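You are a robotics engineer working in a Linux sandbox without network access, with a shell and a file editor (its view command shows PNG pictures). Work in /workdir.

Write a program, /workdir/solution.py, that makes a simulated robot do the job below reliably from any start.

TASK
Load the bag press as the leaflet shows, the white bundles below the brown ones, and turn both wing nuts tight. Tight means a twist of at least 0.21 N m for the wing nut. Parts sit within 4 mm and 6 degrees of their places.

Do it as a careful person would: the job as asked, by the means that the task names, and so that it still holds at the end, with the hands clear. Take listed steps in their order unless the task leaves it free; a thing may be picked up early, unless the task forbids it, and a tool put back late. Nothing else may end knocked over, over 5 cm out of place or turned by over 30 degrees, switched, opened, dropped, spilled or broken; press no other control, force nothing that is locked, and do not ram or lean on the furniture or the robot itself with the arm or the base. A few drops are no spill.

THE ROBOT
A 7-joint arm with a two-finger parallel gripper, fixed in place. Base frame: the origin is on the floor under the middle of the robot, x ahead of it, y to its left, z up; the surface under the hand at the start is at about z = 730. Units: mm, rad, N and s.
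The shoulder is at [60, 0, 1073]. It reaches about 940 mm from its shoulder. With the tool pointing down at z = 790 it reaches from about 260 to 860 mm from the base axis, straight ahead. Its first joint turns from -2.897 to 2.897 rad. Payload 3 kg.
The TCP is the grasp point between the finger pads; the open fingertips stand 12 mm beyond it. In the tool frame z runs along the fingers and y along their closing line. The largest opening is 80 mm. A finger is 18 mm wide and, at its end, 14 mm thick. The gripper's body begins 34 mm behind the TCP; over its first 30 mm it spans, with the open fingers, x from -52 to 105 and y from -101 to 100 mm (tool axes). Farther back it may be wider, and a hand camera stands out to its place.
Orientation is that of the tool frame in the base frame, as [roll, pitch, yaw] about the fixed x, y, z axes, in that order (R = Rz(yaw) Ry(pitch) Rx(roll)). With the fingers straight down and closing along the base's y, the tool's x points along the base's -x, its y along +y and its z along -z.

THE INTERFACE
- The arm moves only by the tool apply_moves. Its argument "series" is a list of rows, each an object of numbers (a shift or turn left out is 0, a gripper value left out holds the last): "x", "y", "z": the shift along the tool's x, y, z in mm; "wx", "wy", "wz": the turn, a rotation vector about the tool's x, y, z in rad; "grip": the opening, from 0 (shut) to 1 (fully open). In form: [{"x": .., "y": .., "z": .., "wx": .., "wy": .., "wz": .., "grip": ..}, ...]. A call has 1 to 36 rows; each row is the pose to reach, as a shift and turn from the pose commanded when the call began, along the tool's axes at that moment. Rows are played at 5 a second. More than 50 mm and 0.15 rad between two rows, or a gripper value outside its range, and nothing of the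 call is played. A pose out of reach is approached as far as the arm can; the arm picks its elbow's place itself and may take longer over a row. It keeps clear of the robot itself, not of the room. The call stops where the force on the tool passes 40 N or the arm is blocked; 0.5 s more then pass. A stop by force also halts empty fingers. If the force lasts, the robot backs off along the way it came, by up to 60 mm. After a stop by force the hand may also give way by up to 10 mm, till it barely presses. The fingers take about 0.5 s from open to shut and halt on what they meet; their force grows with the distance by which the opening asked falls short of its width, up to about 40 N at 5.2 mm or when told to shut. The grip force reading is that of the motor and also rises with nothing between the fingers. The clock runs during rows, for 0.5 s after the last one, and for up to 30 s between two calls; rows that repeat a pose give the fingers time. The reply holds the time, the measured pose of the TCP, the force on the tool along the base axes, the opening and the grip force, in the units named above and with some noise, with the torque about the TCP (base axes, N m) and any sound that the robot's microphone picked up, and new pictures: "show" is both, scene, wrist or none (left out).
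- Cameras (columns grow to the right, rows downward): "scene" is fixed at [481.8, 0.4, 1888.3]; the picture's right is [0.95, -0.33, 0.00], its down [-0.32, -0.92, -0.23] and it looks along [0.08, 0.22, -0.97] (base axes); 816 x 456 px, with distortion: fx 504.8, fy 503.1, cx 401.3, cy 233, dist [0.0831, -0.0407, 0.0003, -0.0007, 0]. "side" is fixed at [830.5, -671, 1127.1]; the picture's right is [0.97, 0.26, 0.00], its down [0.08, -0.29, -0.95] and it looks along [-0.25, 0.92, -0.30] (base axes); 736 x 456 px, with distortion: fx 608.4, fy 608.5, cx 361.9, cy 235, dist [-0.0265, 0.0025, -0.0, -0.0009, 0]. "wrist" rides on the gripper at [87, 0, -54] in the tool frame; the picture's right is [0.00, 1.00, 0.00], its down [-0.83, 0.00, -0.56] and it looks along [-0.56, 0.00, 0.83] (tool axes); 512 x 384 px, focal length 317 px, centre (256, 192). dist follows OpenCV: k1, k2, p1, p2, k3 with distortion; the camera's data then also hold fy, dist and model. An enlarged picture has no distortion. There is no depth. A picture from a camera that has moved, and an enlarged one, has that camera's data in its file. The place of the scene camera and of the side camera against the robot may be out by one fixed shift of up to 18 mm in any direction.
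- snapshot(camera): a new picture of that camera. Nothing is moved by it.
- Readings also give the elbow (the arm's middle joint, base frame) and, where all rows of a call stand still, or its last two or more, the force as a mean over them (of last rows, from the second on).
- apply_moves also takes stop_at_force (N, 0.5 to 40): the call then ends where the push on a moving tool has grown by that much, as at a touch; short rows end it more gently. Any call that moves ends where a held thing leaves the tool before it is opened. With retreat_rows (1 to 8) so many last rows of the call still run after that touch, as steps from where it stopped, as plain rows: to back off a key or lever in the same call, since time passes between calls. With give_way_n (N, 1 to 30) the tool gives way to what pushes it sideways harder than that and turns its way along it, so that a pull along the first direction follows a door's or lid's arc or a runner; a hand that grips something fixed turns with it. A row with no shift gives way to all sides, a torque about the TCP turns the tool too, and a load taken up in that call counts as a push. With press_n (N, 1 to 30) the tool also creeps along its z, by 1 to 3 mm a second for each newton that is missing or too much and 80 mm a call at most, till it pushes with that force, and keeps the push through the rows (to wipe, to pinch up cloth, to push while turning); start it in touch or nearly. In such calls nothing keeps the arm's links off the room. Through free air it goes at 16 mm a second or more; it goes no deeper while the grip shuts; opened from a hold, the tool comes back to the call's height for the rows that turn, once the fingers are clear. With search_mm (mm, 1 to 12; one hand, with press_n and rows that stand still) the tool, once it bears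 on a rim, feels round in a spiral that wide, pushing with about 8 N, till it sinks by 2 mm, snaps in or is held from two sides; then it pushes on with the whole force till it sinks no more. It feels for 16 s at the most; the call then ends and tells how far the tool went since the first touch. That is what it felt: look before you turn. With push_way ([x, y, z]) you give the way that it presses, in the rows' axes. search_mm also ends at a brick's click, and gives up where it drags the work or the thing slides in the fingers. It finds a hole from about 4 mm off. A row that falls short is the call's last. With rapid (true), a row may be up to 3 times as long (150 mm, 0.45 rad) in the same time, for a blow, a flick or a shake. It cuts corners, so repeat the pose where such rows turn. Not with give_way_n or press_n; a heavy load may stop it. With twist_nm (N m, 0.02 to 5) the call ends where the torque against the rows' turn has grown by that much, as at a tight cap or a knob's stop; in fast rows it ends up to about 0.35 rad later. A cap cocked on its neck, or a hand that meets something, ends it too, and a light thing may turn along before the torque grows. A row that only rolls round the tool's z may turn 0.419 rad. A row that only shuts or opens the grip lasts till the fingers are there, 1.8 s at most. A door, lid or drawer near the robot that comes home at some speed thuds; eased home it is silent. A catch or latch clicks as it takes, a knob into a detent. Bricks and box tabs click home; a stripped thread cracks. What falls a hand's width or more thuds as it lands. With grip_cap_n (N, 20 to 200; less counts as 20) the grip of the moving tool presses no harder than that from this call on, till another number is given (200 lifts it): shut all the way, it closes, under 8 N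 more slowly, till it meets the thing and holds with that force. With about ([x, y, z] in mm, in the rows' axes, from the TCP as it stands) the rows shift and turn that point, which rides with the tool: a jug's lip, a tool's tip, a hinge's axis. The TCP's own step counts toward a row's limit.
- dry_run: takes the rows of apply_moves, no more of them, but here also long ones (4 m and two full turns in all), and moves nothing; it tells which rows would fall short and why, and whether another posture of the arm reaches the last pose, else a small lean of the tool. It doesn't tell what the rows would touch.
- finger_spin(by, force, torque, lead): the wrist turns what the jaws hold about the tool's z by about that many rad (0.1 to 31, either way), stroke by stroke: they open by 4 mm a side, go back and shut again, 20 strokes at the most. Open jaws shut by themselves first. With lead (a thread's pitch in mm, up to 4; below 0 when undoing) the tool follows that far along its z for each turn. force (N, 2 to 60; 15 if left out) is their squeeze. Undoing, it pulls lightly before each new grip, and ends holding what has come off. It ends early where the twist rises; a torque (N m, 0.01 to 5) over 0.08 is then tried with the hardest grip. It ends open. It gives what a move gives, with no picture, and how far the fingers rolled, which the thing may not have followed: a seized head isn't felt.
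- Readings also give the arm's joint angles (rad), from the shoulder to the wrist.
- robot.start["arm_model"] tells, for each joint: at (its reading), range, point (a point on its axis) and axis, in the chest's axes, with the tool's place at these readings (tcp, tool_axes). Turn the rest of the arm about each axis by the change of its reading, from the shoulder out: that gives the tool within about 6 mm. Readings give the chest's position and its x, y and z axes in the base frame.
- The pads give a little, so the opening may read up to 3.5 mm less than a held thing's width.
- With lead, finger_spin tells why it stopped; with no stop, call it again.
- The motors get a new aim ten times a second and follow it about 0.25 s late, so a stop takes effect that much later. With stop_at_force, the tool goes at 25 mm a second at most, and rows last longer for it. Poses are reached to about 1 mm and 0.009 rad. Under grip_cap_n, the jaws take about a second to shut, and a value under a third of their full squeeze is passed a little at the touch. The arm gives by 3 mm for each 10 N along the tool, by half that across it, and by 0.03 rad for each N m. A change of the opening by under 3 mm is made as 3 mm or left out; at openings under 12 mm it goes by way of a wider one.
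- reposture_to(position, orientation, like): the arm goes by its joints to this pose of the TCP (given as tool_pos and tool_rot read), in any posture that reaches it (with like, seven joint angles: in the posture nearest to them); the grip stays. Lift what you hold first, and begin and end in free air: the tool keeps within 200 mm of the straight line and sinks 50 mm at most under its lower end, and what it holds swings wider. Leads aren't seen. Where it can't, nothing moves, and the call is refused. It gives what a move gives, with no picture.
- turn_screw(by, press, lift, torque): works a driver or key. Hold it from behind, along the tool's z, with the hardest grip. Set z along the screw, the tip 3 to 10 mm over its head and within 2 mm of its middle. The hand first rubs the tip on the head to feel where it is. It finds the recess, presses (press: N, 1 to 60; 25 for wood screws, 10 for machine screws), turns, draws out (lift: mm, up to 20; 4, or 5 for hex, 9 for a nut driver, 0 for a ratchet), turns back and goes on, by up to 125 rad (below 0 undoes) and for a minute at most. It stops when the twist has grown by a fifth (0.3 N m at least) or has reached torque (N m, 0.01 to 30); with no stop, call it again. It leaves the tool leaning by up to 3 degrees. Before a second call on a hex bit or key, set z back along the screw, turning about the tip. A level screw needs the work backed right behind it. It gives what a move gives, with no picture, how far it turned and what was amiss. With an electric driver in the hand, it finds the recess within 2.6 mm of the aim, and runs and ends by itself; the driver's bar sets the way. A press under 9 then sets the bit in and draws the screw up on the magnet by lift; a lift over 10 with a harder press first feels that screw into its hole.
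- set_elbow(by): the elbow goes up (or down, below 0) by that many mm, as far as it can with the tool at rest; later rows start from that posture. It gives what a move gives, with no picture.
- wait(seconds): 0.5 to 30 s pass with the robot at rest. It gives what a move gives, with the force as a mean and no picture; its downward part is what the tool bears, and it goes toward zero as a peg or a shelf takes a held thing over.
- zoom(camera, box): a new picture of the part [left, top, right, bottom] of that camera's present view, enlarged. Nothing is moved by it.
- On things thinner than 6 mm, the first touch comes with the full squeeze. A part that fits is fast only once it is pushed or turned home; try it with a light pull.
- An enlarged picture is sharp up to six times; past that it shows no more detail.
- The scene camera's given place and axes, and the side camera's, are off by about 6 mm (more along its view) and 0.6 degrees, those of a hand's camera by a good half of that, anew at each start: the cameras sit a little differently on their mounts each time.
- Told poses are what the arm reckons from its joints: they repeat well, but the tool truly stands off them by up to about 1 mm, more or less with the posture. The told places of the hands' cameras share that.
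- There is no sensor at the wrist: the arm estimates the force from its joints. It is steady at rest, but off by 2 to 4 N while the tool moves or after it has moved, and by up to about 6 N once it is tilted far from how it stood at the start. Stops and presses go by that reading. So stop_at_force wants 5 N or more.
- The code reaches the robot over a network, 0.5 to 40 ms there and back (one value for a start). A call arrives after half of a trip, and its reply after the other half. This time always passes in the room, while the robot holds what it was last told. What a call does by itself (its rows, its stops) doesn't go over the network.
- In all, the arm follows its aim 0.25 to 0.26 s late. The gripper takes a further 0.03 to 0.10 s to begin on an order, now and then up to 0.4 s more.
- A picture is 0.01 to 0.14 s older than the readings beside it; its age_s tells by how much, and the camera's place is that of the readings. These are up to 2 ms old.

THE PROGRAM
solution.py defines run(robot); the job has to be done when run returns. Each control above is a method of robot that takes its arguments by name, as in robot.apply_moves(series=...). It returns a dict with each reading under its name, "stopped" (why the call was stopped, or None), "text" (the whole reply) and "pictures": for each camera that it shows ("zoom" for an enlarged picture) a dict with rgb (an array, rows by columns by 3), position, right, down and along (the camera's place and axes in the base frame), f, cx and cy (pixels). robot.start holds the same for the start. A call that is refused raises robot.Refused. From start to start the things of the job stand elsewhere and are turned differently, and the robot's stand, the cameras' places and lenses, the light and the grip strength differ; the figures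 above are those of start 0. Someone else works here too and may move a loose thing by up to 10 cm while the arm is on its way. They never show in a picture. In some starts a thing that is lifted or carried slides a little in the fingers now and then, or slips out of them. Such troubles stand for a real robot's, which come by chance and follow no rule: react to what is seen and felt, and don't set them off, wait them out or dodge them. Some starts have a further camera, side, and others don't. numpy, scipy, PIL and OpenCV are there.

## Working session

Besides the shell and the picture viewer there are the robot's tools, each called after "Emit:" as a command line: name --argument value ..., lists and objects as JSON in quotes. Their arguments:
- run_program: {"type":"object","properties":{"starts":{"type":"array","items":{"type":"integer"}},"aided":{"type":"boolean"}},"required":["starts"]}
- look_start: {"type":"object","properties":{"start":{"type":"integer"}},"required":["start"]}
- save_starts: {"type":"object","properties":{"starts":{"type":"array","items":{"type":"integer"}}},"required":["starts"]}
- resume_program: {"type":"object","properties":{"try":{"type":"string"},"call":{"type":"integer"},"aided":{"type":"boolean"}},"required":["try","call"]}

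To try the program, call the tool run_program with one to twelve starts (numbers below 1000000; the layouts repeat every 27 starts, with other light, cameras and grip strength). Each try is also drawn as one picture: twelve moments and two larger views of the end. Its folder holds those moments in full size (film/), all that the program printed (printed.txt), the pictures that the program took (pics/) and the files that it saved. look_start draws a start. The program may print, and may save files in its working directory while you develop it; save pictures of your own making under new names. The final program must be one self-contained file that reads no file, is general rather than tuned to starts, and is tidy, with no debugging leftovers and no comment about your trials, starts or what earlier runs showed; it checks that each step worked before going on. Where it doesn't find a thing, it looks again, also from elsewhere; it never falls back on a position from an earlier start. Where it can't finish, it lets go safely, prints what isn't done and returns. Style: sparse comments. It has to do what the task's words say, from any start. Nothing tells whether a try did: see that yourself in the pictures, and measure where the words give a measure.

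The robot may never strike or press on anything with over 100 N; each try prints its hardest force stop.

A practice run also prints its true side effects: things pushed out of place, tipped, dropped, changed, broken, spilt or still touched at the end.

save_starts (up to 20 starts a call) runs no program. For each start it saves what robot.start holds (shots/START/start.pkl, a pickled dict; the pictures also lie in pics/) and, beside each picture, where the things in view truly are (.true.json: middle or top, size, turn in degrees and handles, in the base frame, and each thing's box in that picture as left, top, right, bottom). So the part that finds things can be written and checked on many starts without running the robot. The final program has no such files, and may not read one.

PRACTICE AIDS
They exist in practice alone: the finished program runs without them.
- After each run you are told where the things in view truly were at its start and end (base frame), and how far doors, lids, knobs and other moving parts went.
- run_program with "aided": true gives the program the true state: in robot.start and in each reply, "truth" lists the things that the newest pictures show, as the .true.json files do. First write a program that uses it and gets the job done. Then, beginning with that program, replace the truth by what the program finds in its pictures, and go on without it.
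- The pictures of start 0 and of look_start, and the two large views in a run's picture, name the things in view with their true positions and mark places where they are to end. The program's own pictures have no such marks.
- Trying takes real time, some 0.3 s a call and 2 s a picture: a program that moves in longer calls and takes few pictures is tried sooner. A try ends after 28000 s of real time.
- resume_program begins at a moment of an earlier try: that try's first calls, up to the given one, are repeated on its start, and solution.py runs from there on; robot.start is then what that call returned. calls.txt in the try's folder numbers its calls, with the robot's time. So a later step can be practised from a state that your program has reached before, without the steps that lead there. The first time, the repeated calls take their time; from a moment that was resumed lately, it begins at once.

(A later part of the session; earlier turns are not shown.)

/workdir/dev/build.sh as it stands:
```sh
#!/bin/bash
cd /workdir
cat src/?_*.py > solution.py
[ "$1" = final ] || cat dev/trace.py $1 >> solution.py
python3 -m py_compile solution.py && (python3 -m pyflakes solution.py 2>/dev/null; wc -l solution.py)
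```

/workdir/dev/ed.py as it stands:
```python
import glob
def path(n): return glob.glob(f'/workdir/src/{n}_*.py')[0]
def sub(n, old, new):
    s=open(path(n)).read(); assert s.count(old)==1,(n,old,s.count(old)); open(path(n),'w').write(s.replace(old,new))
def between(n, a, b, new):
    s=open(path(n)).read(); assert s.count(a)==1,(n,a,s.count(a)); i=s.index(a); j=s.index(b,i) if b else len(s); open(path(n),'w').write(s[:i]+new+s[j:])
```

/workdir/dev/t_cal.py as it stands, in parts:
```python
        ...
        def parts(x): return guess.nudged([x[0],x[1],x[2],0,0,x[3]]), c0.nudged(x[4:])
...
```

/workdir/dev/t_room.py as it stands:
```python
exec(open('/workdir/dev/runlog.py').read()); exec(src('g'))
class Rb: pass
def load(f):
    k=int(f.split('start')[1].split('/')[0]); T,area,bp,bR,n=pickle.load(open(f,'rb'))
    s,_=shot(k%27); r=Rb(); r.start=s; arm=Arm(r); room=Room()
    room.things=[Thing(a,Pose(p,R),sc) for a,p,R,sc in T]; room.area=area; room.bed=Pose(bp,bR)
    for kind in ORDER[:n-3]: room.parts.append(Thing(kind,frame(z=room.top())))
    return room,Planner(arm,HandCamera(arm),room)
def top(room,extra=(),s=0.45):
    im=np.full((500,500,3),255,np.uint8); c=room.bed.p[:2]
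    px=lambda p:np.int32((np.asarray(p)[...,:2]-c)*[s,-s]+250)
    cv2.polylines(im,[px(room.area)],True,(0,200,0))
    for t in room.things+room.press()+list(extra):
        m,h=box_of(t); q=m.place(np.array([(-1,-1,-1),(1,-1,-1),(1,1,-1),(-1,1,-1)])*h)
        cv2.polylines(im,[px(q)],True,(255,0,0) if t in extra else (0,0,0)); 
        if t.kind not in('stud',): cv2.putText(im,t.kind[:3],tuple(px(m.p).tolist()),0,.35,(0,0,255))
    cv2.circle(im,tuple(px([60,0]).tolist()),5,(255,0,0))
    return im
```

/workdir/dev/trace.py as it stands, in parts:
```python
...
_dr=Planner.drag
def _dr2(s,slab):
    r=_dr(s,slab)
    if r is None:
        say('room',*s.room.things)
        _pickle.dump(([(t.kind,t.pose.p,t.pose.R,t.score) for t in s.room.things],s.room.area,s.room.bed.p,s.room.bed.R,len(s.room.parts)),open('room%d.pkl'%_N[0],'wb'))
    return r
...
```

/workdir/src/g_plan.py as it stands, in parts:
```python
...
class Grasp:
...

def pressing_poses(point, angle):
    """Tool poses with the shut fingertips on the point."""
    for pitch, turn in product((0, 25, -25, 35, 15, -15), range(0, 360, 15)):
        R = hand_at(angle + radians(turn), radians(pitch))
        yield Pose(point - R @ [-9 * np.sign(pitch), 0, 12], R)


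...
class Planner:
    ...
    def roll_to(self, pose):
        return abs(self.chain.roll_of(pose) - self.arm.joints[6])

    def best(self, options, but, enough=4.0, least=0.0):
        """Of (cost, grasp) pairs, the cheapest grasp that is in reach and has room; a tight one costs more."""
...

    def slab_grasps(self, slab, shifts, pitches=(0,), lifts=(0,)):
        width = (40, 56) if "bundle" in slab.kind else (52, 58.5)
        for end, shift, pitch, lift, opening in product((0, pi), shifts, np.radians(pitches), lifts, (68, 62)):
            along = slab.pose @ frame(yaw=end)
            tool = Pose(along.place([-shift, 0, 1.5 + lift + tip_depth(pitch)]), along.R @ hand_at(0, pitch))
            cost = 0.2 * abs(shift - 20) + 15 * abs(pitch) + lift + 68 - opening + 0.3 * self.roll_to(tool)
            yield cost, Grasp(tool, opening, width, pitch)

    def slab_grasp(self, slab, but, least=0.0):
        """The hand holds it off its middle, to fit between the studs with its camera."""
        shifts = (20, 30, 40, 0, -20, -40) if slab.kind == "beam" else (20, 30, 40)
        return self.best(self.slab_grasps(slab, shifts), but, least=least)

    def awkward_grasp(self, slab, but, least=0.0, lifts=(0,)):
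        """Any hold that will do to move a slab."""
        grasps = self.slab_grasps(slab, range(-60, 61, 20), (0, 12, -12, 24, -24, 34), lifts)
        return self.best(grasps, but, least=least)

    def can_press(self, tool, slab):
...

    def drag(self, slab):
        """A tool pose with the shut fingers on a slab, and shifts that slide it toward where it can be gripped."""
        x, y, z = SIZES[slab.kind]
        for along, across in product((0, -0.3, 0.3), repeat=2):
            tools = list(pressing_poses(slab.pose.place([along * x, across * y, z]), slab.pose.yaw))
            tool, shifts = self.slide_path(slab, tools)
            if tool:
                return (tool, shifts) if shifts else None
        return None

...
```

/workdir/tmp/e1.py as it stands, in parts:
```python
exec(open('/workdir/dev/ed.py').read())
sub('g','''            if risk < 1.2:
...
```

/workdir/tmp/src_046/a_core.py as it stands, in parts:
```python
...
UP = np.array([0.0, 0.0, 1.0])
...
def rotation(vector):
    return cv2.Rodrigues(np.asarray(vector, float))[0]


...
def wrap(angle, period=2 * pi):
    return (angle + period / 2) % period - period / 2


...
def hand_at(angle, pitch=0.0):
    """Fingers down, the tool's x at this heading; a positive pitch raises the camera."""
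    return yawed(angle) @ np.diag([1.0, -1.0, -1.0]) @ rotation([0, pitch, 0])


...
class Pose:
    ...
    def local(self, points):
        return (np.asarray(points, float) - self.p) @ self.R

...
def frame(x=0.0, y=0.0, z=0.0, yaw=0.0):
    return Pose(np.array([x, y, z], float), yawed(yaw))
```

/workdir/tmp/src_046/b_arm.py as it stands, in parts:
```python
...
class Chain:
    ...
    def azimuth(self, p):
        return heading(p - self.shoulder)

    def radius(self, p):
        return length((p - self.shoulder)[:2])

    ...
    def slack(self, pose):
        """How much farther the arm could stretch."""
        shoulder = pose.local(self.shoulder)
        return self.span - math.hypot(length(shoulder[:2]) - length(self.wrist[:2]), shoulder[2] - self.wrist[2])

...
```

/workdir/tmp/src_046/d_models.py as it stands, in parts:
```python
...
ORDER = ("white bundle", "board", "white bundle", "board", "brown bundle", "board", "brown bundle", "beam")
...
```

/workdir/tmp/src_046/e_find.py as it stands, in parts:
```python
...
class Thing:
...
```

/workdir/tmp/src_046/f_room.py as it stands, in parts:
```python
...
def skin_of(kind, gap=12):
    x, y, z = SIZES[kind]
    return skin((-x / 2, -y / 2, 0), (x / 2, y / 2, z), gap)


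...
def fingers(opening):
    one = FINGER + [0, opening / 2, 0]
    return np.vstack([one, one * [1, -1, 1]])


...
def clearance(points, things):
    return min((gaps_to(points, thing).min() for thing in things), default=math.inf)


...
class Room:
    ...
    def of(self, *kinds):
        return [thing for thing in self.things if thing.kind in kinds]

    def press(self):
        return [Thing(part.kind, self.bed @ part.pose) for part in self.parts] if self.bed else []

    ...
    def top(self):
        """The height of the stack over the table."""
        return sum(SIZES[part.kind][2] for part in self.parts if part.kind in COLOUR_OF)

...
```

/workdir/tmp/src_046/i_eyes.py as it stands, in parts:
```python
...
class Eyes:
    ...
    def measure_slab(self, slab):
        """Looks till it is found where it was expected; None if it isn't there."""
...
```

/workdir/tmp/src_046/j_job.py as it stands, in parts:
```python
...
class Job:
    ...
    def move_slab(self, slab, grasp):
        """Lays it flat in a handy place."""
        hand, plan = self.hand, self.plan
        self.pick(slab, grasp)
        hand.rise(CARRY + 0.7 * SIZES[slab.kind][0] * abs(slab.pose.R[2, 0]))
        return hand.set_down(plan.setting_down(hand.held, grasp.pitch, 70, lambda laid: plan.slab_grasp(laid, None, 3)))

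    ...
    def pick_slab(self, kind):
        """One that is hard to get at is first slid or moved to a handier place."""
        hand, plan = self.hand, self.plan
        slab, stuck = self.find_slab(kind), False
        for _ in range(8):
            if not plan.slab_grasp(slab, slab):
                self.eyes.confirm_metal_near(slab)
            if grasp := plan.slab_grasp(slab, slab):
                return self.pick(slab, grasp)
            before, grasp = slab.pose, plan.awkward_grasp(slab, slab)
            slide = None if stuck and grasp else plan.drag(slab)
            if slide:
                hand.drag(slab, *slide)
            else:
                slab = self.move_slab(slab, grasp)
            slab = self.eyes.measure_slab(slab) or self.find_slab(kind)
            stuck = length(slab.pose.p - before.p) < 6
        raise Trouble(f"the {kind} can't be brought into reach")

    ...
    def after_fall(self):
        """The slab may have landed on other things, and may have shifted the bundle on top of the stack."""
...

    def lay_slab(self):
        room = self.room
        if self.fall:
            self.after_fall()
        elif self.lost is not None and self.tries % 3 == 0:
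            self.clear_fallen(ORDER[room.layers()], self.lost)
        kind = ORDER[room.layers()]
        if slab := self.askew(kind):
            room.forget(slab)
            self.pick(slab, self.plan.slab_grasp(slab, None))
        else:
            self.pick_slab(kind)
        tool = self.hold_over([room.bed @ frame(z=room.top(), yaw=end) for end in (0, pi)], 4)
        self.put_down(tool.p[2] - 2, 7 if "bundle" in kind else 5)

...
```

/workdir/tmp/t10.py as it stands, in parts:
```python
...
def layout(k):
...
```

```bash
cd /workdir; cat > tmp/t11.py <<'E'
exec(open('/workdir/tmp/t10.py').read().split("if __name__")[0])
def grasps(plan,slab,leans,shifts):
    for end,shift,pitch,lean in product((0,pi),shifts,np.radians((0,12,-12,24,-24,34)),np.radians(leans)):
        along=slab.pose@frame(yaw=end); R=hand_at(0,pitch)@rotation([lean,0,0])
        z=1.5-(fingers(68)@R.T)[:,2].min()
        tool=along@Pose(np.array([-shift,-9*R[1,2],z]),R)
        yield 0.2*abs(shift)+15*abs(pitch)+80*abs(lean),Grasp(tool,68,(shift,round(math.degrees(lean))),pitch)
for k in range(27):
    room,plan=layout(k); slabs=room.of(*ORDER); rest=room.of('leaflet','rest')
    for s in slabs:
        if plan.chain.radius(s.pose.p)<785: continue
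        out=[]
        for n in (0,4,7):
            room.parts=room.parts[:3]
            for kind in ORDER[:n]: room.parts.append(Thing(kind,frame(z=room.top())))
            room.things=rest+[s]
            for lim in (60,100):
                leans={'beam':(0,6,-6,11,-11),'board':(0,)}.get(s.kind,(0,7,-7))
                g=plan.best(grasps(plan,s,leans,range(-min(lim,60 if 'bundle' in s.kind else 100),min(lim,60 if 'bundle' in s.kind else 100)+1,20)),s)
                if g: break
            out.append('%s p%d'%(g.width,round(math.degrees(g.pitch))) if g else '-')
        print(k,s.kind,'r%d'%plan.chain.radius(s.pose.p),'rel%d'%abs(math.degrees(wrap(s.pose.yaw-plan.chain.azimuth(s.pose.p),pi))),out)
E
python3 tmp/t11.py
```

```text
0 brown bundle r815 rel72 ['(0, -7) p-12', '(0, -7) p-12', '(0, -7) p-12']
1 beam r828 rel63 ['(60, 0) p12', '(-20, 11) p12', '-']
6 board r797 rel73 ['(0, 0) p-12', '(0, 0) p-12', '(0, 0) p-12']
6 beam r847 rel75 ['(-60, 11) p-12', '(-60, 11) p-12', '(-60, 11) p-12']
9 board r797 rel55 ['(0, 0) p-12', '(0, 0) p-12', '(0, 0) p-12']
11 white bundle r813 rel75 ['(0, -7) p12', '(0, -7) p12', '(0, -7) p12']
12 white bundle r855 rel64 ['(40, 7) p34', '(40, 7) p34', '(40, 7) p34']
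14 board r794 rel20 ['(0, 0) p-12', '(0, 0) p-12', '(0, 0) p-12']
14 beam r821 rel73 ['(0, 11) p0', '(0, 11) p0', '(0, 11) p0']
16 white bundle r793 rel49 ['(20, 7) p0', '(20, 7) p0', '(20, 7) p0']
17 brown bundle r817 rel85 ['(0, 7) p12', '(0, 7) p12', '(0, 7) p12']
21 brown bundle r789 rel69 ['(0, 0) p-12', '(0, 0) p-12', '(0, 0) p-12']
24 brown bundle r787 rel72 ['(0, 0) p0', '(0, 0) p0', '(0, 0) p0']
25 board r846 rel46 ['(-40, 0) p-24', '(-40, 0) p-24', '(-40, 0) p-24']
```

```bash
cd /workdir; cat > tmp/e2.py <<'E'
exec(open('/workdir/dev/ed.py').read())
between('g','    def slab_grasps(','    def slab_grasp(','''    def slab_grasps(self, slab, shifts, pitches=(0,), leans=(0,), lifts=(0,)):
        """A lean points the fingers outward across the slab, to reach farther."""
        for end, pitch, lean, opening in product((0, pi), np.radians(pitches), np.radians(leans), (68, 62)):
            along = slab.pose @ frame(yaw=end)
            R = hand_at(0, pitch) @ rotation([lean * -np.sign(along.local(self.chain.shoulder)[1]), 0, 0])
            depth = -(fingers(opening) @ R[2]).min()
            width = (40, 56) if "bundle" in slab.kind else (52, 58.5 + 10 * lean)
            for shift, lift in product(shifts, lifts):
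                tool = along @ Pose(np.array([-shift, -9 * R[1, 2], 1.5 + lift + depth]), R)
                cost = 0.2 * abs(shift - 20) + 15 * abs(pitch) + 80 * lean + lift + 68 - opening
                yield cost + 0.3 * self.roll_to(tool), Grasp(tool, opening, width, pitch)

''')
sub('g','''        grasps = self.slab_grasps(slab, range(-60, 61, 20), (0, 12, -12, 24, -24, 34), lifts)
        return self.best(grasps, but, least=least)
''','''        leans = (0, *{"beam": (6, 11), "board": ()}.get(slab.kind, (7,))) if self.far_out(slab) else (0,)
        grasps = self.slab_grasps(slab, range(-60, 61, 20), (0, 12, -12, 24, -24, 34), leans, lifts)
        return self.best(grasps, but, least=least)

    def far_out(self, slab):
        return self.chain.slack(Pose(slab.pose.p + 20 * UP, hand_at(0))) < 10
''')
sub('g','''def pressing_poses(point, angle):
    """Tool poses with the shut fingertips on the point."""
    for pitch, turn in product((0, 25, -25, 35, 15, -15), range(0, 360, 15)):
''','''def pressing_poses(point, angle, upright=False):
    """Tool poses with the shut fingertips on the point. Only upright ones touch it with their pads."""
    for pitch, turn in product((0,) if upright else (0, 25, -25, 35, 15, -15), range(0, 360, 15)):
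''')
sub('g','    def drag(self, slab):','    def drag(self, slab, upright):')
sub('g','across * y, z]), slab.pose.yaw))','across * y, z]), slab.pose.yaw, upright))')
sub('j','plan.drag(slab)','plan.drag(slab, upright=bool(grasp))')
sub('j','''    def lay_slab(self):
        room = self.room
        if self.fall:
            self.after_fall()
''','''    def fetch_far_slabs(self):
        """Those behind the press, before the stack shuts them in."""
        plan = self.plan
        for place in self.room.of(*ORDER):
            behind = plan.far_out(place) and clearance(place.pose.place(skin_of(place.kind)), self.room.press()) < 110
            if behind and not plan.slab_grasp(place, place) and plan.awkward_grasp(place, place):
                slab = self.eyes.measure_slab(place)
                if slab and (grasp := plan.awkward_grasp(slab, slab)):
                    self.move_slab(slab, grasp)

    def lay_slab(self):
        room = self.room
        if not self.tries:
            self.fetch_far_slabs()
        elif self.fall:
            self.after_fall()
''')
E
python3 tmp/e2.py; sed -i 's/^def _dr2(s,slab):/def _dr2(s,slab,upright):/; s/r=_dr(s,slab)/r=_dr(s,slab,upright)/' dev/trace.py; python3 dev/lint.py; cat > tmp/t12.py <<'E'
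exec(open('/workdir/tmp/t10.py').read().split("if __name__")[0])
import time
for k in range(27):
    room,plan=layout(k); slabs=room.of(*ORDER); rest=room.of('leaflet','rest'); al=list(room.things)
    for s in slabs:
        if not plan.far_out(s): continue
        out=[]; t=time.time()
        for n in (0,7):
            room.parts=room.parts[:3]
            for kind in ORDER[:n]: room.parts.append(Thing(kind,frame(z=room.top())))
            room.things=rest+[s] if n else al
            g=plan.awkward_grasp(s,s)
            out.append('P' if plan.slab_grasp(s,s) else 'x%d lean%d p%d op%d'%(s.pose.local(g.tool.p)[0],round(math.degrees(math.asin(g.tool.R[2,1]))),round(math.degrees(g.pitch)),g.opening) if g else '-')
        print(k,s.kind,'r%d'%plan.chain.radius(s.pose.p),'gap%d'%clearance(s.pose.place(skin_of(s.kind)),room.press()),out,'%.1fs'%(time.time()-t))
E
python3 tmp/t12.py
```

```text
unused {'run', '__matmul__', '_'}
undefined set()
blank runs []
0 brown bundle r815 gap219 ['x19 lean-7 p0 op68', 'x19 lean-7 p0 op68'] 0.1s
1 beam r828 gap36 ['x-59 lean0 p12 op68', '-'] 0.5s
6 board r797 gap218 ['P', 'P'] 0.1s
6 beam r847 gap134 ['x59 lean11 p12 op68', 'x59 lean11 p12 op68'] 0.2s
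9 board r797 gap306 ['x19 lean0 p-12 op68', 'x19 lean0 p-12 op68'] 0.2s
11 white bundle r813 gap94 ['x-20 lean7 p0 op68', 'x-20 lean7 p0 op68'] 0.0s
12 white bundle r855 gap146 ['x-40 lean-6 p34 op68', 'x-40 lean-6 p34 op68'] 0.1s
14 board r794 gap280 ['P', 'P'] 0.1s
14 beam r821 gap91 ['x19 lean6 p12 op68', 'x19 lean6 p12 op68'] 0.1s
16 white bundle r793 gap195 ['x19 lean-7 p0 op68', 'x19 lean-7 p0 op68'] 0.3s
17 brown bundle r817 gap282 ['x-20 lean-7 p0 op68', 'x-20 lean-7 p0 op68'] 0.4s
21 brown bundle r789 gap307 ['P', 'P'] 0.1s
25 board r846 gap343 ['x60 lean0 p24 op68', 'x60 lean0 p24 op68'] 0.2s
```

```bash
cd /workdir; cat > tmp/e3.py <<'E'
exec(open('/workdir/dev/ed.py').read())
sub('j','''        if not self.tries:
            self.fetch_far_slabs()
        elif self.fall:
            self.after_fall()
''','''        if self.fall:
            self.after_fall()
        elif not self.tries:
            self.fetch_far_slabs()
''')
E
python3 tmp/e3.py; dev/build.sh
```

```text
2363 solution.py
```

Emit:
run_program --starts '[1054,1032,1037,1038,1040,1043,1051,1052,1053,1056,1035,1042]'

```text
start 1054: the program ran to its end; ended at 1279 s after 863 calls; force stops 0; side effects: none; picture: runs/047_start1054/film.png
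truly, at the start (base frame, mm): press bed middle [725.0, -12.0, 801.0], turned -90.0 degrees; white bag bundle middle [663.0, 278.0, 738.0], turned -3.0 degrees; press board middle [683.0, -206.0, 735.0], turned -4.0 degrees; white bag bundle middle [562.0, -59.0, 738.0], turned -77.0 degrees; press board middle [733.0, -313.0, 735.0], turned 2.0 degrees; brown bag bundle middle [657.0, 188.0, 738.0], turned 2.0 degrees; press board middle [670.0, -470.0, 735.0], turned -19.0 degrees; brown bag bundle middle [624.0, 374.0, 738.0], turned 9.0 degrees; press beam middle [888.0, -7.0, 741.0], turned -64.0 degrees; washer middle [820.0, 255.0, 748.0], turned -81.0 degrees; washer middle [829.0, 201.0, 748.0], turned -81.0 degrees; wing nut middle [576.0, 505.0, 739.0], turned -51.0 degrees; wing nut middle [669.0, 507.0, 739.0], turned -16.0 degrees
truly, at the end (base frame, mm): press bed middle [725.0, -12.0, 801.0], turned -90.0 degrees; white bag bundle middle [726.0, -13.0, 776.0], turned -91.0 degrees; press board middle [726.0, -13.0, 764.0], turned -90.0 degrees; white bag bundle middle [725.0, -13.0, 752.0], turned -90.0 degrees; press board middle [726.0, -12.0, 789.0], turned 90.0 degrees; brown bag bundle middle [727.0, -12.0, 802.0], turned -90.0 degrees; press board middle [726.0, -11.0, 815.0], turned -90.0 degrees; brown bag bundle middle [727.0, -12.0, 828.0], turned -90.0 degrees; press beam middle [726.0, -12.0, 846.0], turned -90.0 degrees; washer middle [725.0, -121.0, 859.0], turned -112.0 degrees; washer middle [726.0, 96.0, 859.0], turned -82.0 degrees; wing nut middle [726.0, 96.0, 874.0], turned -150.0 degrees; wing nut middle [725.0, -120.0, 874.0], turned 128.0 degrees
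calls 863 troubles: move_slab no free place on the table | move_slab no free place on the table | move_slab no free place on the table | move_slab no free place on the table

start 1032: the program ran to its end; ended at 1799 s after 1099 calls; force stops 0; side effects: none; picture: runs/047_start1032/film.png
truly, at the start (base frame, mm): press bed middle [511.0, 425.0, 801.0], turned -40.0 degrees; white bag bundle middle [246.0, 573.0, 738.0], turned 47.0 degrees; press board middle [627.0, 262.0, 735.0], turned 47.0 degrees; white bag bundle middle [411.0, 340.0, 738.0], turned -60.0 degrees; press board middle [711.0, 230.0, 735.0], turned 45.0 degrees; brown bag bundle middle [309.0, 505.0, 738.0], turned 47.0 degrees; press board middle [846.0, 135.0, 735.0], turned -97.0 degrees; brown bag bundle middle [128.0, 649.0, 738.0], turned -16.0 degrees; press beam middle [455.0, 749.0, 741.0], turned -42.0 degrees; washer middle [358.0, 715.0, 748.0], turned -36.0 degrees; washer middle [403.0, 683.0, 748.0], turned -36.0 degrees; wing nut middle [186.0, 727.0, 739.0], turned -139.0 degrees; wing nut middle [416.0, 597.0, 739.0], turned -32.0 degrees; washer rest middle [342.0, 727.0, 738.0], turned -36.0 degrees
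truly, at the end (base frame, mm): press bed middle [511.0, 424.0, 801.0], turned -40.0 degrees; white bag bundle middle [511.0, 424.0, 776.0], turned -40.0 degrees; press board middle [512.0, 424.0, 764.0], turned -40.0 degrees; white bag bundle middle [511.0, 424.0, 751.0], turned -39.0 degrees; press board middle [512.0, 425.0, 789.0], turned 140.0 degrees; brown bag bundle middle [511.0, 425.0, 802.0], turned -40.0 degrees; press board middle [512.0, 424.0, 815.0], turned -40.0 degrees; brown bag bundle middle [512.0, 425.0, 827.0], turned -40.0 degrees; press beam middle [512.0, 425.0, 846.0], turned -40.0 degrees; washer middle [595.0, 355.0, 859.0], turned -67.0 degrees; washer middle [428.0, 494.0, 859.0], turned -51.0 degrees; wing nut middle [428.0, 493.0, 874.0], turned 60.0 degrees; wing nut middle [594.0, 354.0, 874.0], turned 146.0 degrees
calls 1099 troubles: check the white bundle isn't where it was | move_slab no free place on the table | move_slab no free place on the table | move_slab no free place on the table | pull_down the fingers found nothing to press on | move_slab no free place on the table | move_slab no free place on the table | set_down row 12: the held thing left the tool

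start 1037: the program ran to its end; ended at 794 s after 482 calls; force stops 0; side effects: none; picture: runs/047_start1037/film.png
truly, at the start (base frame, mm): press bed middle [676.0, -27.0, 801.0], turned -96.0 degrees; white bag bundle middle [840.0, 232.0, 738.0], turned 92.0 degrees; press board middle [706.0, -259.0, 735.0], turned -1.0 degrees; white bag bundle middle [555.0, 34.0, 738.0], turned -103.0 degrees; press board middle [665.0, -340.0, 735.0], turned 0.0 degrees; brown bag bundle middle [601.0, 230.0, 738.0], turned 11.0 degrees; press board middle [646.0, -519.0, 735.0], turned -76.0 degrees; brown bag bundle middle [617.0, 346.0, 738.0], turned 4.0 degrees; press beam middle [804.0, -62.0, 741.0], turned -93.0 degrees; washer middle [754.0, 240.0, 748.0], turned -87.0 degrees; washer middle [757.0, 185.0, 748.0], turned -87.0 degrees; wing nut middle [583.0, 426.0, 739.0], turned 119.0 degrees; wing nut middle [820.0, 425.0, 739.0], turned 134.0 degrees
truly, at the end (base frame, mm): press bed middle [676.0, -27.0, 801.0], turned -96.0 degrees; white bag bundle middle [891.0, 191.0, 738.0], turned 92.0 degrees; press board middle [706.0, -259.0, 735.0], turned -1.0 degrees; white bag bundle middle [555.0, 34.0, 738.0], turned -103.0 degrees; press board middle [665.0, -340.0, 735.0], turned 0.0 degrees; brown bag bundle middle [601.0, 230.0, 738.0], turned 11.0 degrees; press board middle [646.0, -519.0, 735.0], turned -76.0 degrees; brown bag bundle middle [617.0, 346.0, 738.0], turned 4.0 degrees; press beam middle [804.0, -62.0, 741.0], turned -93.0 degrees; washer middle [754.0, 240.0, 748.0], turned -87.0 degrees; washer middle [757.0, 185.0, 748.0], turned -87.0 degrees; wing nut middle [583.0, 426.0, 739.0], turned 119.0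 degrees; wing nut middle [820.0, 425.0, 739.0], turned 134.0 degrees
Stopped at layer 1 (white bundle): the fingers found nothing to press on. Not done: layer 1 (white bundle), layer 2 (board), layer 3 (white bundle), layer 4 (board), layer 5 (brown bundle), layer 6 (board), layer 7 (brown bundle), layer 8 (beam), washer 1, washer 2, wing nut 1, wing nut 2, tightening the wing nuts.
calls 482 troubles: move_slab the white bundle slipped out | pull_down the fingers found nothing to press on | pull_down the fingers found nothing to press on | pull_down the fingers found nothing to press on | pull_down the fingers found nothing to press on | pull_down the fingers found nothing to press on | pull_down the fingers found nothing to press on | pull_down the fingers found nothing to press on | pull_down the fingers found nothing to press on | pull_down the fingers found nothing to press on | pull_down

start 1038: the program ran to its end; ended at 1079 s after 724 calls; force stops 0; side effects: none; picture: runs/047_start1038/film.png
truly, at the start (base frame, mm): press bed middle [535.0, 412.0, 801.0], turned -44.0 degrees; white bag bundle middle [550.0, 701.0, 738.0], turned -9.0 degrees; press board middle [637.0, 233.0, 735.0], turned 43.0 degrees; white bag bundle middle [400.0, 345.0, 738.0], turned 122.0 degrees; press board middle [704.0, 169.0, 735.0], turned 42.0 degrees; brown bag bundle middle [339.0, 482.0, 738.0], turned 42.0 degrees; press board middle [822.0, 30.0, 735.0], turned 5.0 degrees; brown bag bundle middle [171.0, 641.0, 738.0], turned 43.0 degrees; press beam middle [653.0, 478.0, 741.0], turned -43.0 degrees; washer middle [429.0, 639.0, 748.0], turned -45.0 degrees; washer middle [468.0, 600.0, 748.0], turned -45.0 degrees; wing nut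 middle [309.0, 606.0, 739.0], turned 85.0 degrees; wing nut middle [227.0, 496.0, 739.0], turned 143.0 degrees
truly, at the end (base frame, mm): press bed middle [535.0, 412.0, 801.0], turned -44.0 degrees; white bag bundle middle [536.0, 413.0, 776.0], turned -44.0 degrees; press board middle [536.0, 413.0, 764.0], turned -44.0 degrees; white bag bundle middle [536.0, 412.0, 751.0], turned 136.0 degrees; press board middle [536.0, 413.0, 789.0], turned 136.0 degrees; brown bag bundle middle [535.0, 414.0, 802.0], turned -44.0 degrees; press board middle [537.0, 413.0, 815.0], turned -44.0 degrees; brown bag bundle middle [537.0, 413.0, 827.0], turned -44.0 degrees; press beam middle [537.0, 413.0, 846.0], turned -44.0 degrees; washer middle [614.0, 337.0, 859.0], turned -76.0 degrees; washer middle [458.0, 488.0, 859.0], turned -47.0 degrees; wing nut middle [458.0, 487.0, 874.0], turned 5.0 degrees; wing nut middle [613.0, 337.0, 874.0], turned -34.0 degrees
calls 724 troubles:

start 1040: the program ran to its end; ended at 1129 s after 775 calls; force stops 0; side effects: none; picture: runs/047_start1040/film.png
truly, at the start (base frame, mm): press bed middle [462.0, 445.0, 801.0], turned -55.0 degrees; white bag bundle middle [183.0, 568.0, 738.0], turned 47.0 degrees; press board middle [688.0, 389.0, 735.0], turned 45.0 degrees; white bag bundle middle [359.0, 345.0, 738.0], turned -63.0 degrees; press board middle [656.0, 238.0, 735.0], turned 48.0 degrees; brown bag bundle middle [253.0, 523.0, 738.0], turned 49.0 degrees; press board middle [838.0, 158.0, 735.0], turned 32.0 degrees; brown bag bundle middle [98.0, 637.0, 738.0], turned -107.0 degrees; press beam middle [446.0, 725.0, 741.0], turned -45.0 degrees; washer middle [312.0, 681.0, 748.0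], turned -55.0 degrees; washer middle [343.0, 636.0, 748.0], turned -55.0 degrees; wing nut middle [139.0, 798.0, 739.0], turned -3.0 degrees; wing nut middle [272.0, 763.0, 747.0], turned -147.0 degrees
truly, at the end (base frame, mm): press bed middle [462.0, 444.0, 801.0], turned -55.0 degrees; white bag bundle middle [463.0, 444.0, 776.0], turned -55.0 degrees; press board middle [463.0, 444.0, 789.0], turned 125.0 degrees; white bag bundle middle [463.0, 446.0, 752.0], turned -55.0 degrees; press board middle [463.0, 443.0, 764.0], turned 124.0 degrees; brown bag bundle middle [463.0, 443.0, 802.0], turned -55.0 degrees; press board middle [463.0, 443.0, 815.0], turned -55.0 degrees; brown bag bundle middle [463.0, 443.0, 828.0], turned 125.0 degrees; press beam middle [463.0, 444.0, 846.0], turned 125.0 degrees; washer middle [400.0, 532.0, 859.0], turned -71.0 degrees; washer middle [524.0, 355.0, 859.0], turned -86.0 degrees; wing nut middle [401.0, 533.0, 874.0], turned -146.0 degrees; wing nut middle [524.0, 355.0, 874.0], turned 106.0 degrees
calls 775 troubles: check the nut isn't where it was

start 1043: the program ran to its end; ended at 1100 s after 726 calls; force stops 0; side effects: none; picture: runs/047_start1043/film.png
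truly, at the start (base frame, mm): press bed middle [533.0, 398.0, 801.0], turned -45.0 degrees; white bag bundle middle [175.0, 509.0, 738.0], turned -51.0 degrees; press board middle [625.0, 187.0, 735.0], turned 45.0 degrees; white bag bundle middle [410.0, 270.0, 738.0], turned -45.0 degrees; press board middle [730.0, 118.0, 735.0], turned 44.0 degrees; brown bag bundle middle [307.0, 454.0, 738.0], turned 42.0 degrees; press board middle [829.0, 56.0, 735.0], turned 45.0 degrees; brown bag bundle middle [237.0, 798.0, 738.0], turned -8.0 degrees; press beam middle [653.0, 514.0, 741.0], turned 128.0 degrees; washer middle [387.0, 616.0, 748.0], turned -58.0 degrees; washer middle [416.0, 569.0, 748.0], turned -58.0 degrees; wing nut middle [309.0, 715.0, 740.0], turned 122.0 degrees; wing nut middle [425.0, 727.0, 739.0], turned -10.0 degrees; washer rest middle [376.0, 633.0, 738.0], turned -58.0 degrees
truly, at the end (base frame, mm): press bed middle [533.0, 398.0, 801.0], turned -45.0 degrees; white bag bundle middle [533.0, 399.0, 776.0], turned -45.0 degrees; press board middle [534.0, 399.0, 815.0], turned 135.0 degrees; white bag bundle middle [534.0, 397.0, 751.0], turned -45.0 degrees; press board middle [533.0, 398.0, 764.0], turned 135.0 degrees; brown bag bundle middle [533.0, 399.0, 802.0], turned -45.0 degrees; press board middle [533.0, 398.0, 789.0], turned 135.0 degrees; brown bag bundle middle [533.0, 398.0, 828.0], turned -45.0 degrees; press beam middle [534.0, 398.0, 846.0], turned 135.0 degrees; washer middle [456.0, 475.0, 859.0], turned -73.0 degrees; washer middle [610.0, 322.0, 859.0], turned -89.0 degrees; wing nut middle [609.0, 321.0, 874.0], turned -80.0 degrees; wing nut middle [456.0, 474.0, 874.0], turned 119.0 degrees
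calls 726 troubles:

start 1051: the program ran to its end; ended at 1198 s after 787 calls; force stops 0; side effects: none; picture: runs/047_start1051/film.png
truly, at the start (base frame, mm): press bed middle [529.0, 331.0, 801.0], turned -50.0 degrees; white bag bundle middle [277.0, 469.0, 738.0], turned 47.0 degrees; press board middle [675.0, 180.0, 735.0], turned -128.0 degrees; white bag bundle middle [432.0, 232.0, 738.0], turned -35.0 degrees; press board middle [741.0, 57.0, 735.0], turned 67.0 degrees; brown bag bundle middle [364.0, 434.0, 738.0], turned 41.0 degrees; press board middle [906.0, -14.0, 735.0], turned -134.0 degrees; brown bag bundle middle [214.0, 570.0, 738.0], turned 31.0 degrees; press beam middle [637.0, 485.0, 741.0], turned 166.0 degrees; washer middle [397.0, 586.0, 748.0], turned -48.0 degrees; washer middle [434.0, 546.0, 748.0], turned -48.0 degrees; wing nut middle [542.0, 672.0, 739.0], turned 165.0 degrees; wing nut middle [464.0, 662.0, 739.0], turned 44.0 degrees; washer rest middle [384.0, 601.0, 738.0], turned -48.0 degrees
truly, at the end (base frame, mm): press bed middle [529.0, 330.0, 801.0], turned -51.0 degrees; white bag bundle middle [529.0, 330.0, 776.0], turned -50.0 degrees; press board middle [530.0, 330.0, 789.0], turned -51.0 degrees; white bag bundle middle [531.0, 330.0, 751.0], turned -51.0 degrees; press board middle [528.0, 331.0, 764.0], turned 129.0 degrees; brown bag bundle middle [529.0, 331.0, 802.0], turned -51.0 degrees; press board middle [529.0, 330.0, 814.0], turned -50.0 degrees; brown bag bundle middle [529.0, 331.0, 827.0], turned -50.0 degrees; press beam middle [530.0, 331.0, 846.0], turned 129.0 degrees; washer middle [461.0, 414.0, 859.0], turned -64.0 degrees; washer middle [598.0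, 247.0, 859.0], turned -79.0 degrees; wing nut middle [598.0, 247.0, 874.0], turned -44.0 degrees; wing nut middle [461.0, 414.0, 874.0], turned -140.0 degrees
calls 787 troubles:

start 1052: the program ran to its end; ended at 1015 s after 700 calls; force stops 0; side effects: none; picture: runs/047_start1052/film.png
truly, at the start (base frame, mm): press bed middle [455.0, 450.0, 801.0], turned 140.0 degrees; white bag bundle middle [182.0, 609.0, 738.0], turned 47.0 degrees; press board middle [551.0, 283.0, 735.0], turned 44.0 degrees; white bag bundle middle [340.0, 368.0, 738.0], turned -65.0 degrees; press board middle [644.0, 263.0, 735.0], turned 46.0 degrees; brown bag bundle middle [229.0, 498.0, 738.0], turned 47.0 degrees; press board middle [699.0, 112.0, 735.0], turned 60.0 degrees; brown bag bundle middle [63.0, 670.0, 738.0], turned 79.0 degrees; press beam middle [537.0, 543.0, 741.0], turned -39.0 degrees; washer middle [329.0, 662.0, 748.0], turned -56.0 degrees; washer middle [360.0, 616.0, 748.0], turned -56.0 degrees; wing nut middle [493.0, 767.0, 739.0], turned -27.0 degrees; wing nut middle [182.0, 777.0, 739.0], turned -61.0 degrees
truly, at the end (base frame, mm): press bed middle [455.0, 450.0, 801.0], turned 140.0 degrees; white bag bundle middle [456.0, 450.0, 778.0], turned -40.0 degrees; press board middle [456.0, 449.0, 765.0], turned -40.0 degrees; white bag bundle middle [456.0, 451.0, 752.0], turned -40.0 degrees; press board middle [456.0, 450.0, 791.0], turned 140.0 degrees; brown bag bundle middle [455.0, 449.0, 804.0], turned -40.0 degrees; press board middle [456.0, 450.0, 817.0], turned 140.0 degrees; brown bag bundle middle [455.0, 450.0, 830.0], turned -40.0 degrees; press beam middle [455.0, 451.0, 849.0], turned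 -39.0 degrees; washer middle [538.0, 381.0, 862.0], turned -85.0 degrees; washer middle [469.0, 486.0, 758.0], turned -4.0 degrees; wing nut middle [493.0, 767.0, 739.0], turned -27.0 degrees; wing nut middle [182.0, 777.0, 739.0], turned -61.0 degrees
Stopped at washer 2: no washer is to be found within reach. Not done: washer 2, wing nut 1, wing nut 2, tightening the wing nuts.
calls 700 troubles: check the white bundle isn't where it was | hold_over row 6: the held thing left the tool | put_washer no washer is to be found within reach | put_washer no washer is to be found within reach | put_washer no washer is to be found within reach

start 1053: the program ran to its end; ended at 1142 s after 782 calls; force stops 0; side effects: none; picture: runs/047_start1053/film.png
truly, at the start (base frame, mm): press bed middle [448.0, 343.0, 801.0], turned -42.0 degrees; white bag bundle middle [210.0, 414.0, 738.0], turned -60.0 degrees; press board middle [599.0, 179.0, 735.0], turned 45.0 degrees; white bag bundle middle [403.0, 207.0, 738.0], turned 147.0 degrees; press board middle [676.0, 137.0, 735.0], turned 46.0 degrees; brown bag bundle middle [490.0, 693.0, 738.0], turned 166.0 degrees; press board middle [841.0, 8.0, 735.0], turned -173.0 degrees; brown bag bundle middle [121.0, 546.0, 738.0], turned 57.0 degrees; press beam middle [680.0, 422.0, 741.0], turned -56.0 degrees; washer middle [317.0, 605.0, 748.0], turned -40.0 degrees; washer middle [359.0, 570.0, 748.0], turned -40.0 degrees; wing nut middle [454.0, 500.0, 739.0], turned 19.0 degrees; wing nut middle [375.0, 798.0, 739.0], turned 161.0 degrees; washer rest middle [301.0, 618.0, 738.0], turned -40.0 degrees
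truly, at the end (base frame, mm): press bed middle [448.0, 343.0, 801.0], turned -41.0 degrees; white bag bundle middle [448.0, 343.0, 776.0], turned -42.0 degrees; press board middle [448.0, 342.0, 764.0], turned 138.0 degrees; white bag bundle middle [449.0, 343.0, 751.0], turned 138.0 degrees; press board middle [449.0, 344.0, 789.0], turned 139.0 degrees; brown bag bundle middle [449.0, 344.0, 828.0], turned 138.0 degrees; press board middle [449.0, 343.0, 815.0], turned 138.0 degrees; brown bag bundle middle [447.0, 344.0, 802.0], turned -41.0 degrees; press beam middle [450.0, 343.0, 846.0], turned -41.0 degrees; washer middle [367.0, 415.0, 859.0], turned -55.0 degrees; washer middle [530.0, 272.0, 859.0], turned -71.0 degrees; wing nut middle [367.0, 414.0, 874.0], turned 123.0 degrees; wing nut middle [529.0, 271.0, 874.0], turned 100.0 degrees
calls 782 troubles: set_down something lies where the nut was to go

start 1056: the program ran to its end; ended at 1283 s after 882 calls; force stops 0; side effects: none; picture: runs/047_start1056/film.png
truly, at the start (base frame, mm): press bed middle [405.0, 423.0, 801.0], turned -41.0 degrees; white bag bundle middle [167.0, 577.0, 738.0], turned 48.0 degrees; press board middle [631.0, 364.0, 735.0], turned 46.0 degrees; white bag bundle middle [289.0, 379.0, 738.0], turned 131.0 degrees; press board middle [637.0, 245.0, 735.0], turned 50.0 degrees; brown bag bundle middle [252.0, 550.0, 738.0], turned 45.0 degrees; press board middle [746.0, 60.0, 735.0], turned -7.0 degrees; brown bag bundle middle [76.0, 757.0, 738.0], turned 119.0 degrees; press beam middle [531.0, 551.0, 741.0], turned 148.0 degrees; washer middle [319.0, 686.0, 748.0], turned -48.0 degrees; washer middle [356.0, 645.0, 748.0],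 turned -48.0 degrees; wing nut middle [455.0, 769.0, 739.0], turned 169.0 degrees; wing nut middle [382.0, 800.0, 739.0], turned -84.0 degrees
truly, at the end (base frame, mm): press bed middle [405.0, 423.0, 801.0], turned -41.0 degrees; white bag bundle middle [405.0, 423.0, 778.0], turned -41.0 degrees; press board middle [405.0, 424.0, 791.0], turned 139.0 degrees; white bag bundle middle [406.0, 423.0, 752.0], turned 138.0 degrees; press board middle [405.0, 424.0, 765.0], turned 139.0 degrees; brown bag bundle middle [405.0, 424.0, 829.0], turned -41.0 degrees; press board middle [405.0, 424.0, 816.0], turned -42.0 degrees; brown bag bundle middle [405.0, 423.0, 804.0], turned 138.0 degrees; press beam middle [405.0, 424.0, 848.0], turned 139.0 degrees; washer middle [485.0, 352.0, 861.0], turned -78.0 degrees; washer middle [325.0, 494.0, 861.0], turned -48.0 degrees; wing nut middle [489.0, 817.0, 738.0], turned 176.0 degrees; wing nut middle [486.0, 352.0, 877.0], turned -65.0 degrees
Stopped at wing nut 2: no nut is to be found within reach. Not done: wing nut 2, tightening the wing nuts.
calls 882 troubles: get_bearings the press isn't where it seemed to be | check the nut isn't where it was | stand_nut no nut is to be found within reach | stand_nut no nut is to be found within reach | stand_nut no nut is to be found within reach

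start 1035: the program ran to its end; ended at 1195 s after 804 calls; force stops 0; side effects: none; picture: runs/047_start1035/film.png
truly, at the start (base frame, mm): press bed middle [449.0, 385.0, 801.0], turned -40.0 degrees; white bag bundle middle [154.0, 588.0, 738.0], turned -39.0 degrees; press board middle [625.0, 267.0, 735.0], turned 47.0 degrees; white bag bundle middle [356.0, 319.0, 738.0], turned 126.0 degrees; press board middle [694.0, 183.0, 735.0], turned 36.0 degrees; brown bag bundle middle [249.0, 491.0, 738.0], turned 43.0 degrees; press board middle [849.0, 119.0, 735.0], turned 64.0 degrees; brown bag bundle middle [127.0, 751.0, 738.0], turned -55.0 degrees; press beam middle [574.0, 542.0, 741.0], turned -47.0 degrees; washer middle [343.0, 654.0, 748.0], turned -45.0 degrees; washer middle [382.0, 615.0, 748.0], turned -45.0 degrees; wing nut middle [418.0, 643.0, 739.0], turned 22.0 degrees; wing nut middle [412.0, 734.0, 739.0], turned 62.0 degrees
truly, at the end (base frame, mm): press bed middle [449.0, 385.0, 801.0], turned -40.0 degrees; white bag bundle middle [447.0, 384.0, 776.0], turned -40.0 degrees; press board middle [449.0, 386.0, 764.0], turned 140.0 degrees; white bag bundle middle [449.0, 386.0, 751.0], turned 140.0 degrees; press board middle [450.0, 385.0, 789.0], turned 140.0 degrees; brown bag bundle middle [450.0, 386.0, 802.0], turned 140.0 degrees; press board middle [449.0, 385.0, 814.0], turned 140.0 degrees; brown bag bundle middle [449.0, 386.0, 827.0], turned -40.0 degrees; press beam middle [450.0, 385.0, 846.0], turned -40.0 degrees; washer middle [367.0, 455.0, 859.0], turned -61.0 degrees; washer middle [532.0, 315.0, 859.0], turned -78.0 degrees; wing nut middle [366.0, 454.0, 874.0], turned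 34.0 degrees; wing nut middle [531.0, 315.0, 874.0], turned -34.0 degrees
calls 804 troubles: hold_over row 8: the held thing left the tool | hold_over row 9: the held thing left the tool | hold_over the nut slipped out

start 1042: the program ran to its end; ended at 2466 s after 1347 calls; force stops 1, the hardest at 40 N; side effects: none; picture: runs/047_start1042/film.png
truly, at the start (base frame, mm): press bed middle [415.0, 333.0, 801.0], turned -37.0 degrees; white bag bundle middle [415.0, 709.0, 738.0], turned 113.0 degrees; press board middle [545.0, 186.0, 735.0], turned 42.0 degrees; white bag bundle middle [259.0, 282.0, 738.0], turned 104.0 degrees; press board middle [597.0, 120.0, 735.0], turned 44.0 degrees; brown bag bundle middle [225.0, 451.0, 738.0], turned 47.0 degrees; press board middle [743.0, 71.0, 735.0], turned 70.0 degrees; brown bag bundle middle [24.0, 656.0, 738.0], turned -111.0 degrees; press beam middle [494.0, 426.0, 741.0], turned -47.0 degrees; washer middle [272.0, 583.0, 748.0], turned -45.0 degrees; washer middle [311.0, 545.0, 748.0], turned -45.0 degrees; wing nut middle [154.0, 564.0, 739.0], turned -162.0 degrees; wing nut middle [199.0, 730.0, 739.0], turned 120.0 degrees; washer rest middle [258.0, 598.0, 738.0], turned -45.0 degrees
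truly, at the end (base frame, mm): press bed middle [415.0, 333.0, 801.0], turned -36.0 degrees; white bag bundle middle [79.0, 590.0, 738.0], turned 60.0 degrees; press board middle [545.0, 186.0, 735.0], turned 42.0 degrees; white bag bundle middle [424.0, 326.0, 752.0], turned 144.0 degrees; press board middle [597.0, 120.0, 735.0], turned 44.0 degrees; brown bag bundle middle [225.0, 451.0, 738.0], turned 47.0 degrees; press board middle [743.0, 71.0, 735.0], turned 70.0 degrees; brown bag bundle middle [19.0, 657.0, 738.0], turned -111.0 degrees; press beam middle [494.0, 426.0, 741.0], turned -47.0 degrees; washer middle [272.0, 584.0, 748.0], turned -45.0 degrees; washer middle [311.0, 545.0, 748.0], turned -45.0 degrees; wing nut middle [154.0, 564.0, 739.0], turned -162.0 degrees; wing nut middle [199.0, 730.0, 739.0], turned 120.0 degrees
Stopped at layer 1 (white bundle): the white bundle isn't where it was. Not done: layer 1 (white bundle), layer 2 (board), layer 3 (white bundle), layer 4 (board), layer 5 (brown bundle), layer 6 (board), layer 7 (brown bundle), layer 8 (beam), washer 1, washer 2, wing nut 1, wing nut 2, tightening the wing nuts.
calls 1347 troubles: find_studs the studs aren't to be seen | take the hand met something over the white bundle | find_studs the studs aren't to be seen | lay_slab the white bundle doesn't go down | set_down something lies where the white bundle was to go | find_studs the studs aren't to be seen | set_down something lies where the white bundle was to go | set_down row 5: the held thing left the tool | find_studs the studs aren't to be seen | take the hand met something over the white bundle | find_studs the studs ar
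```

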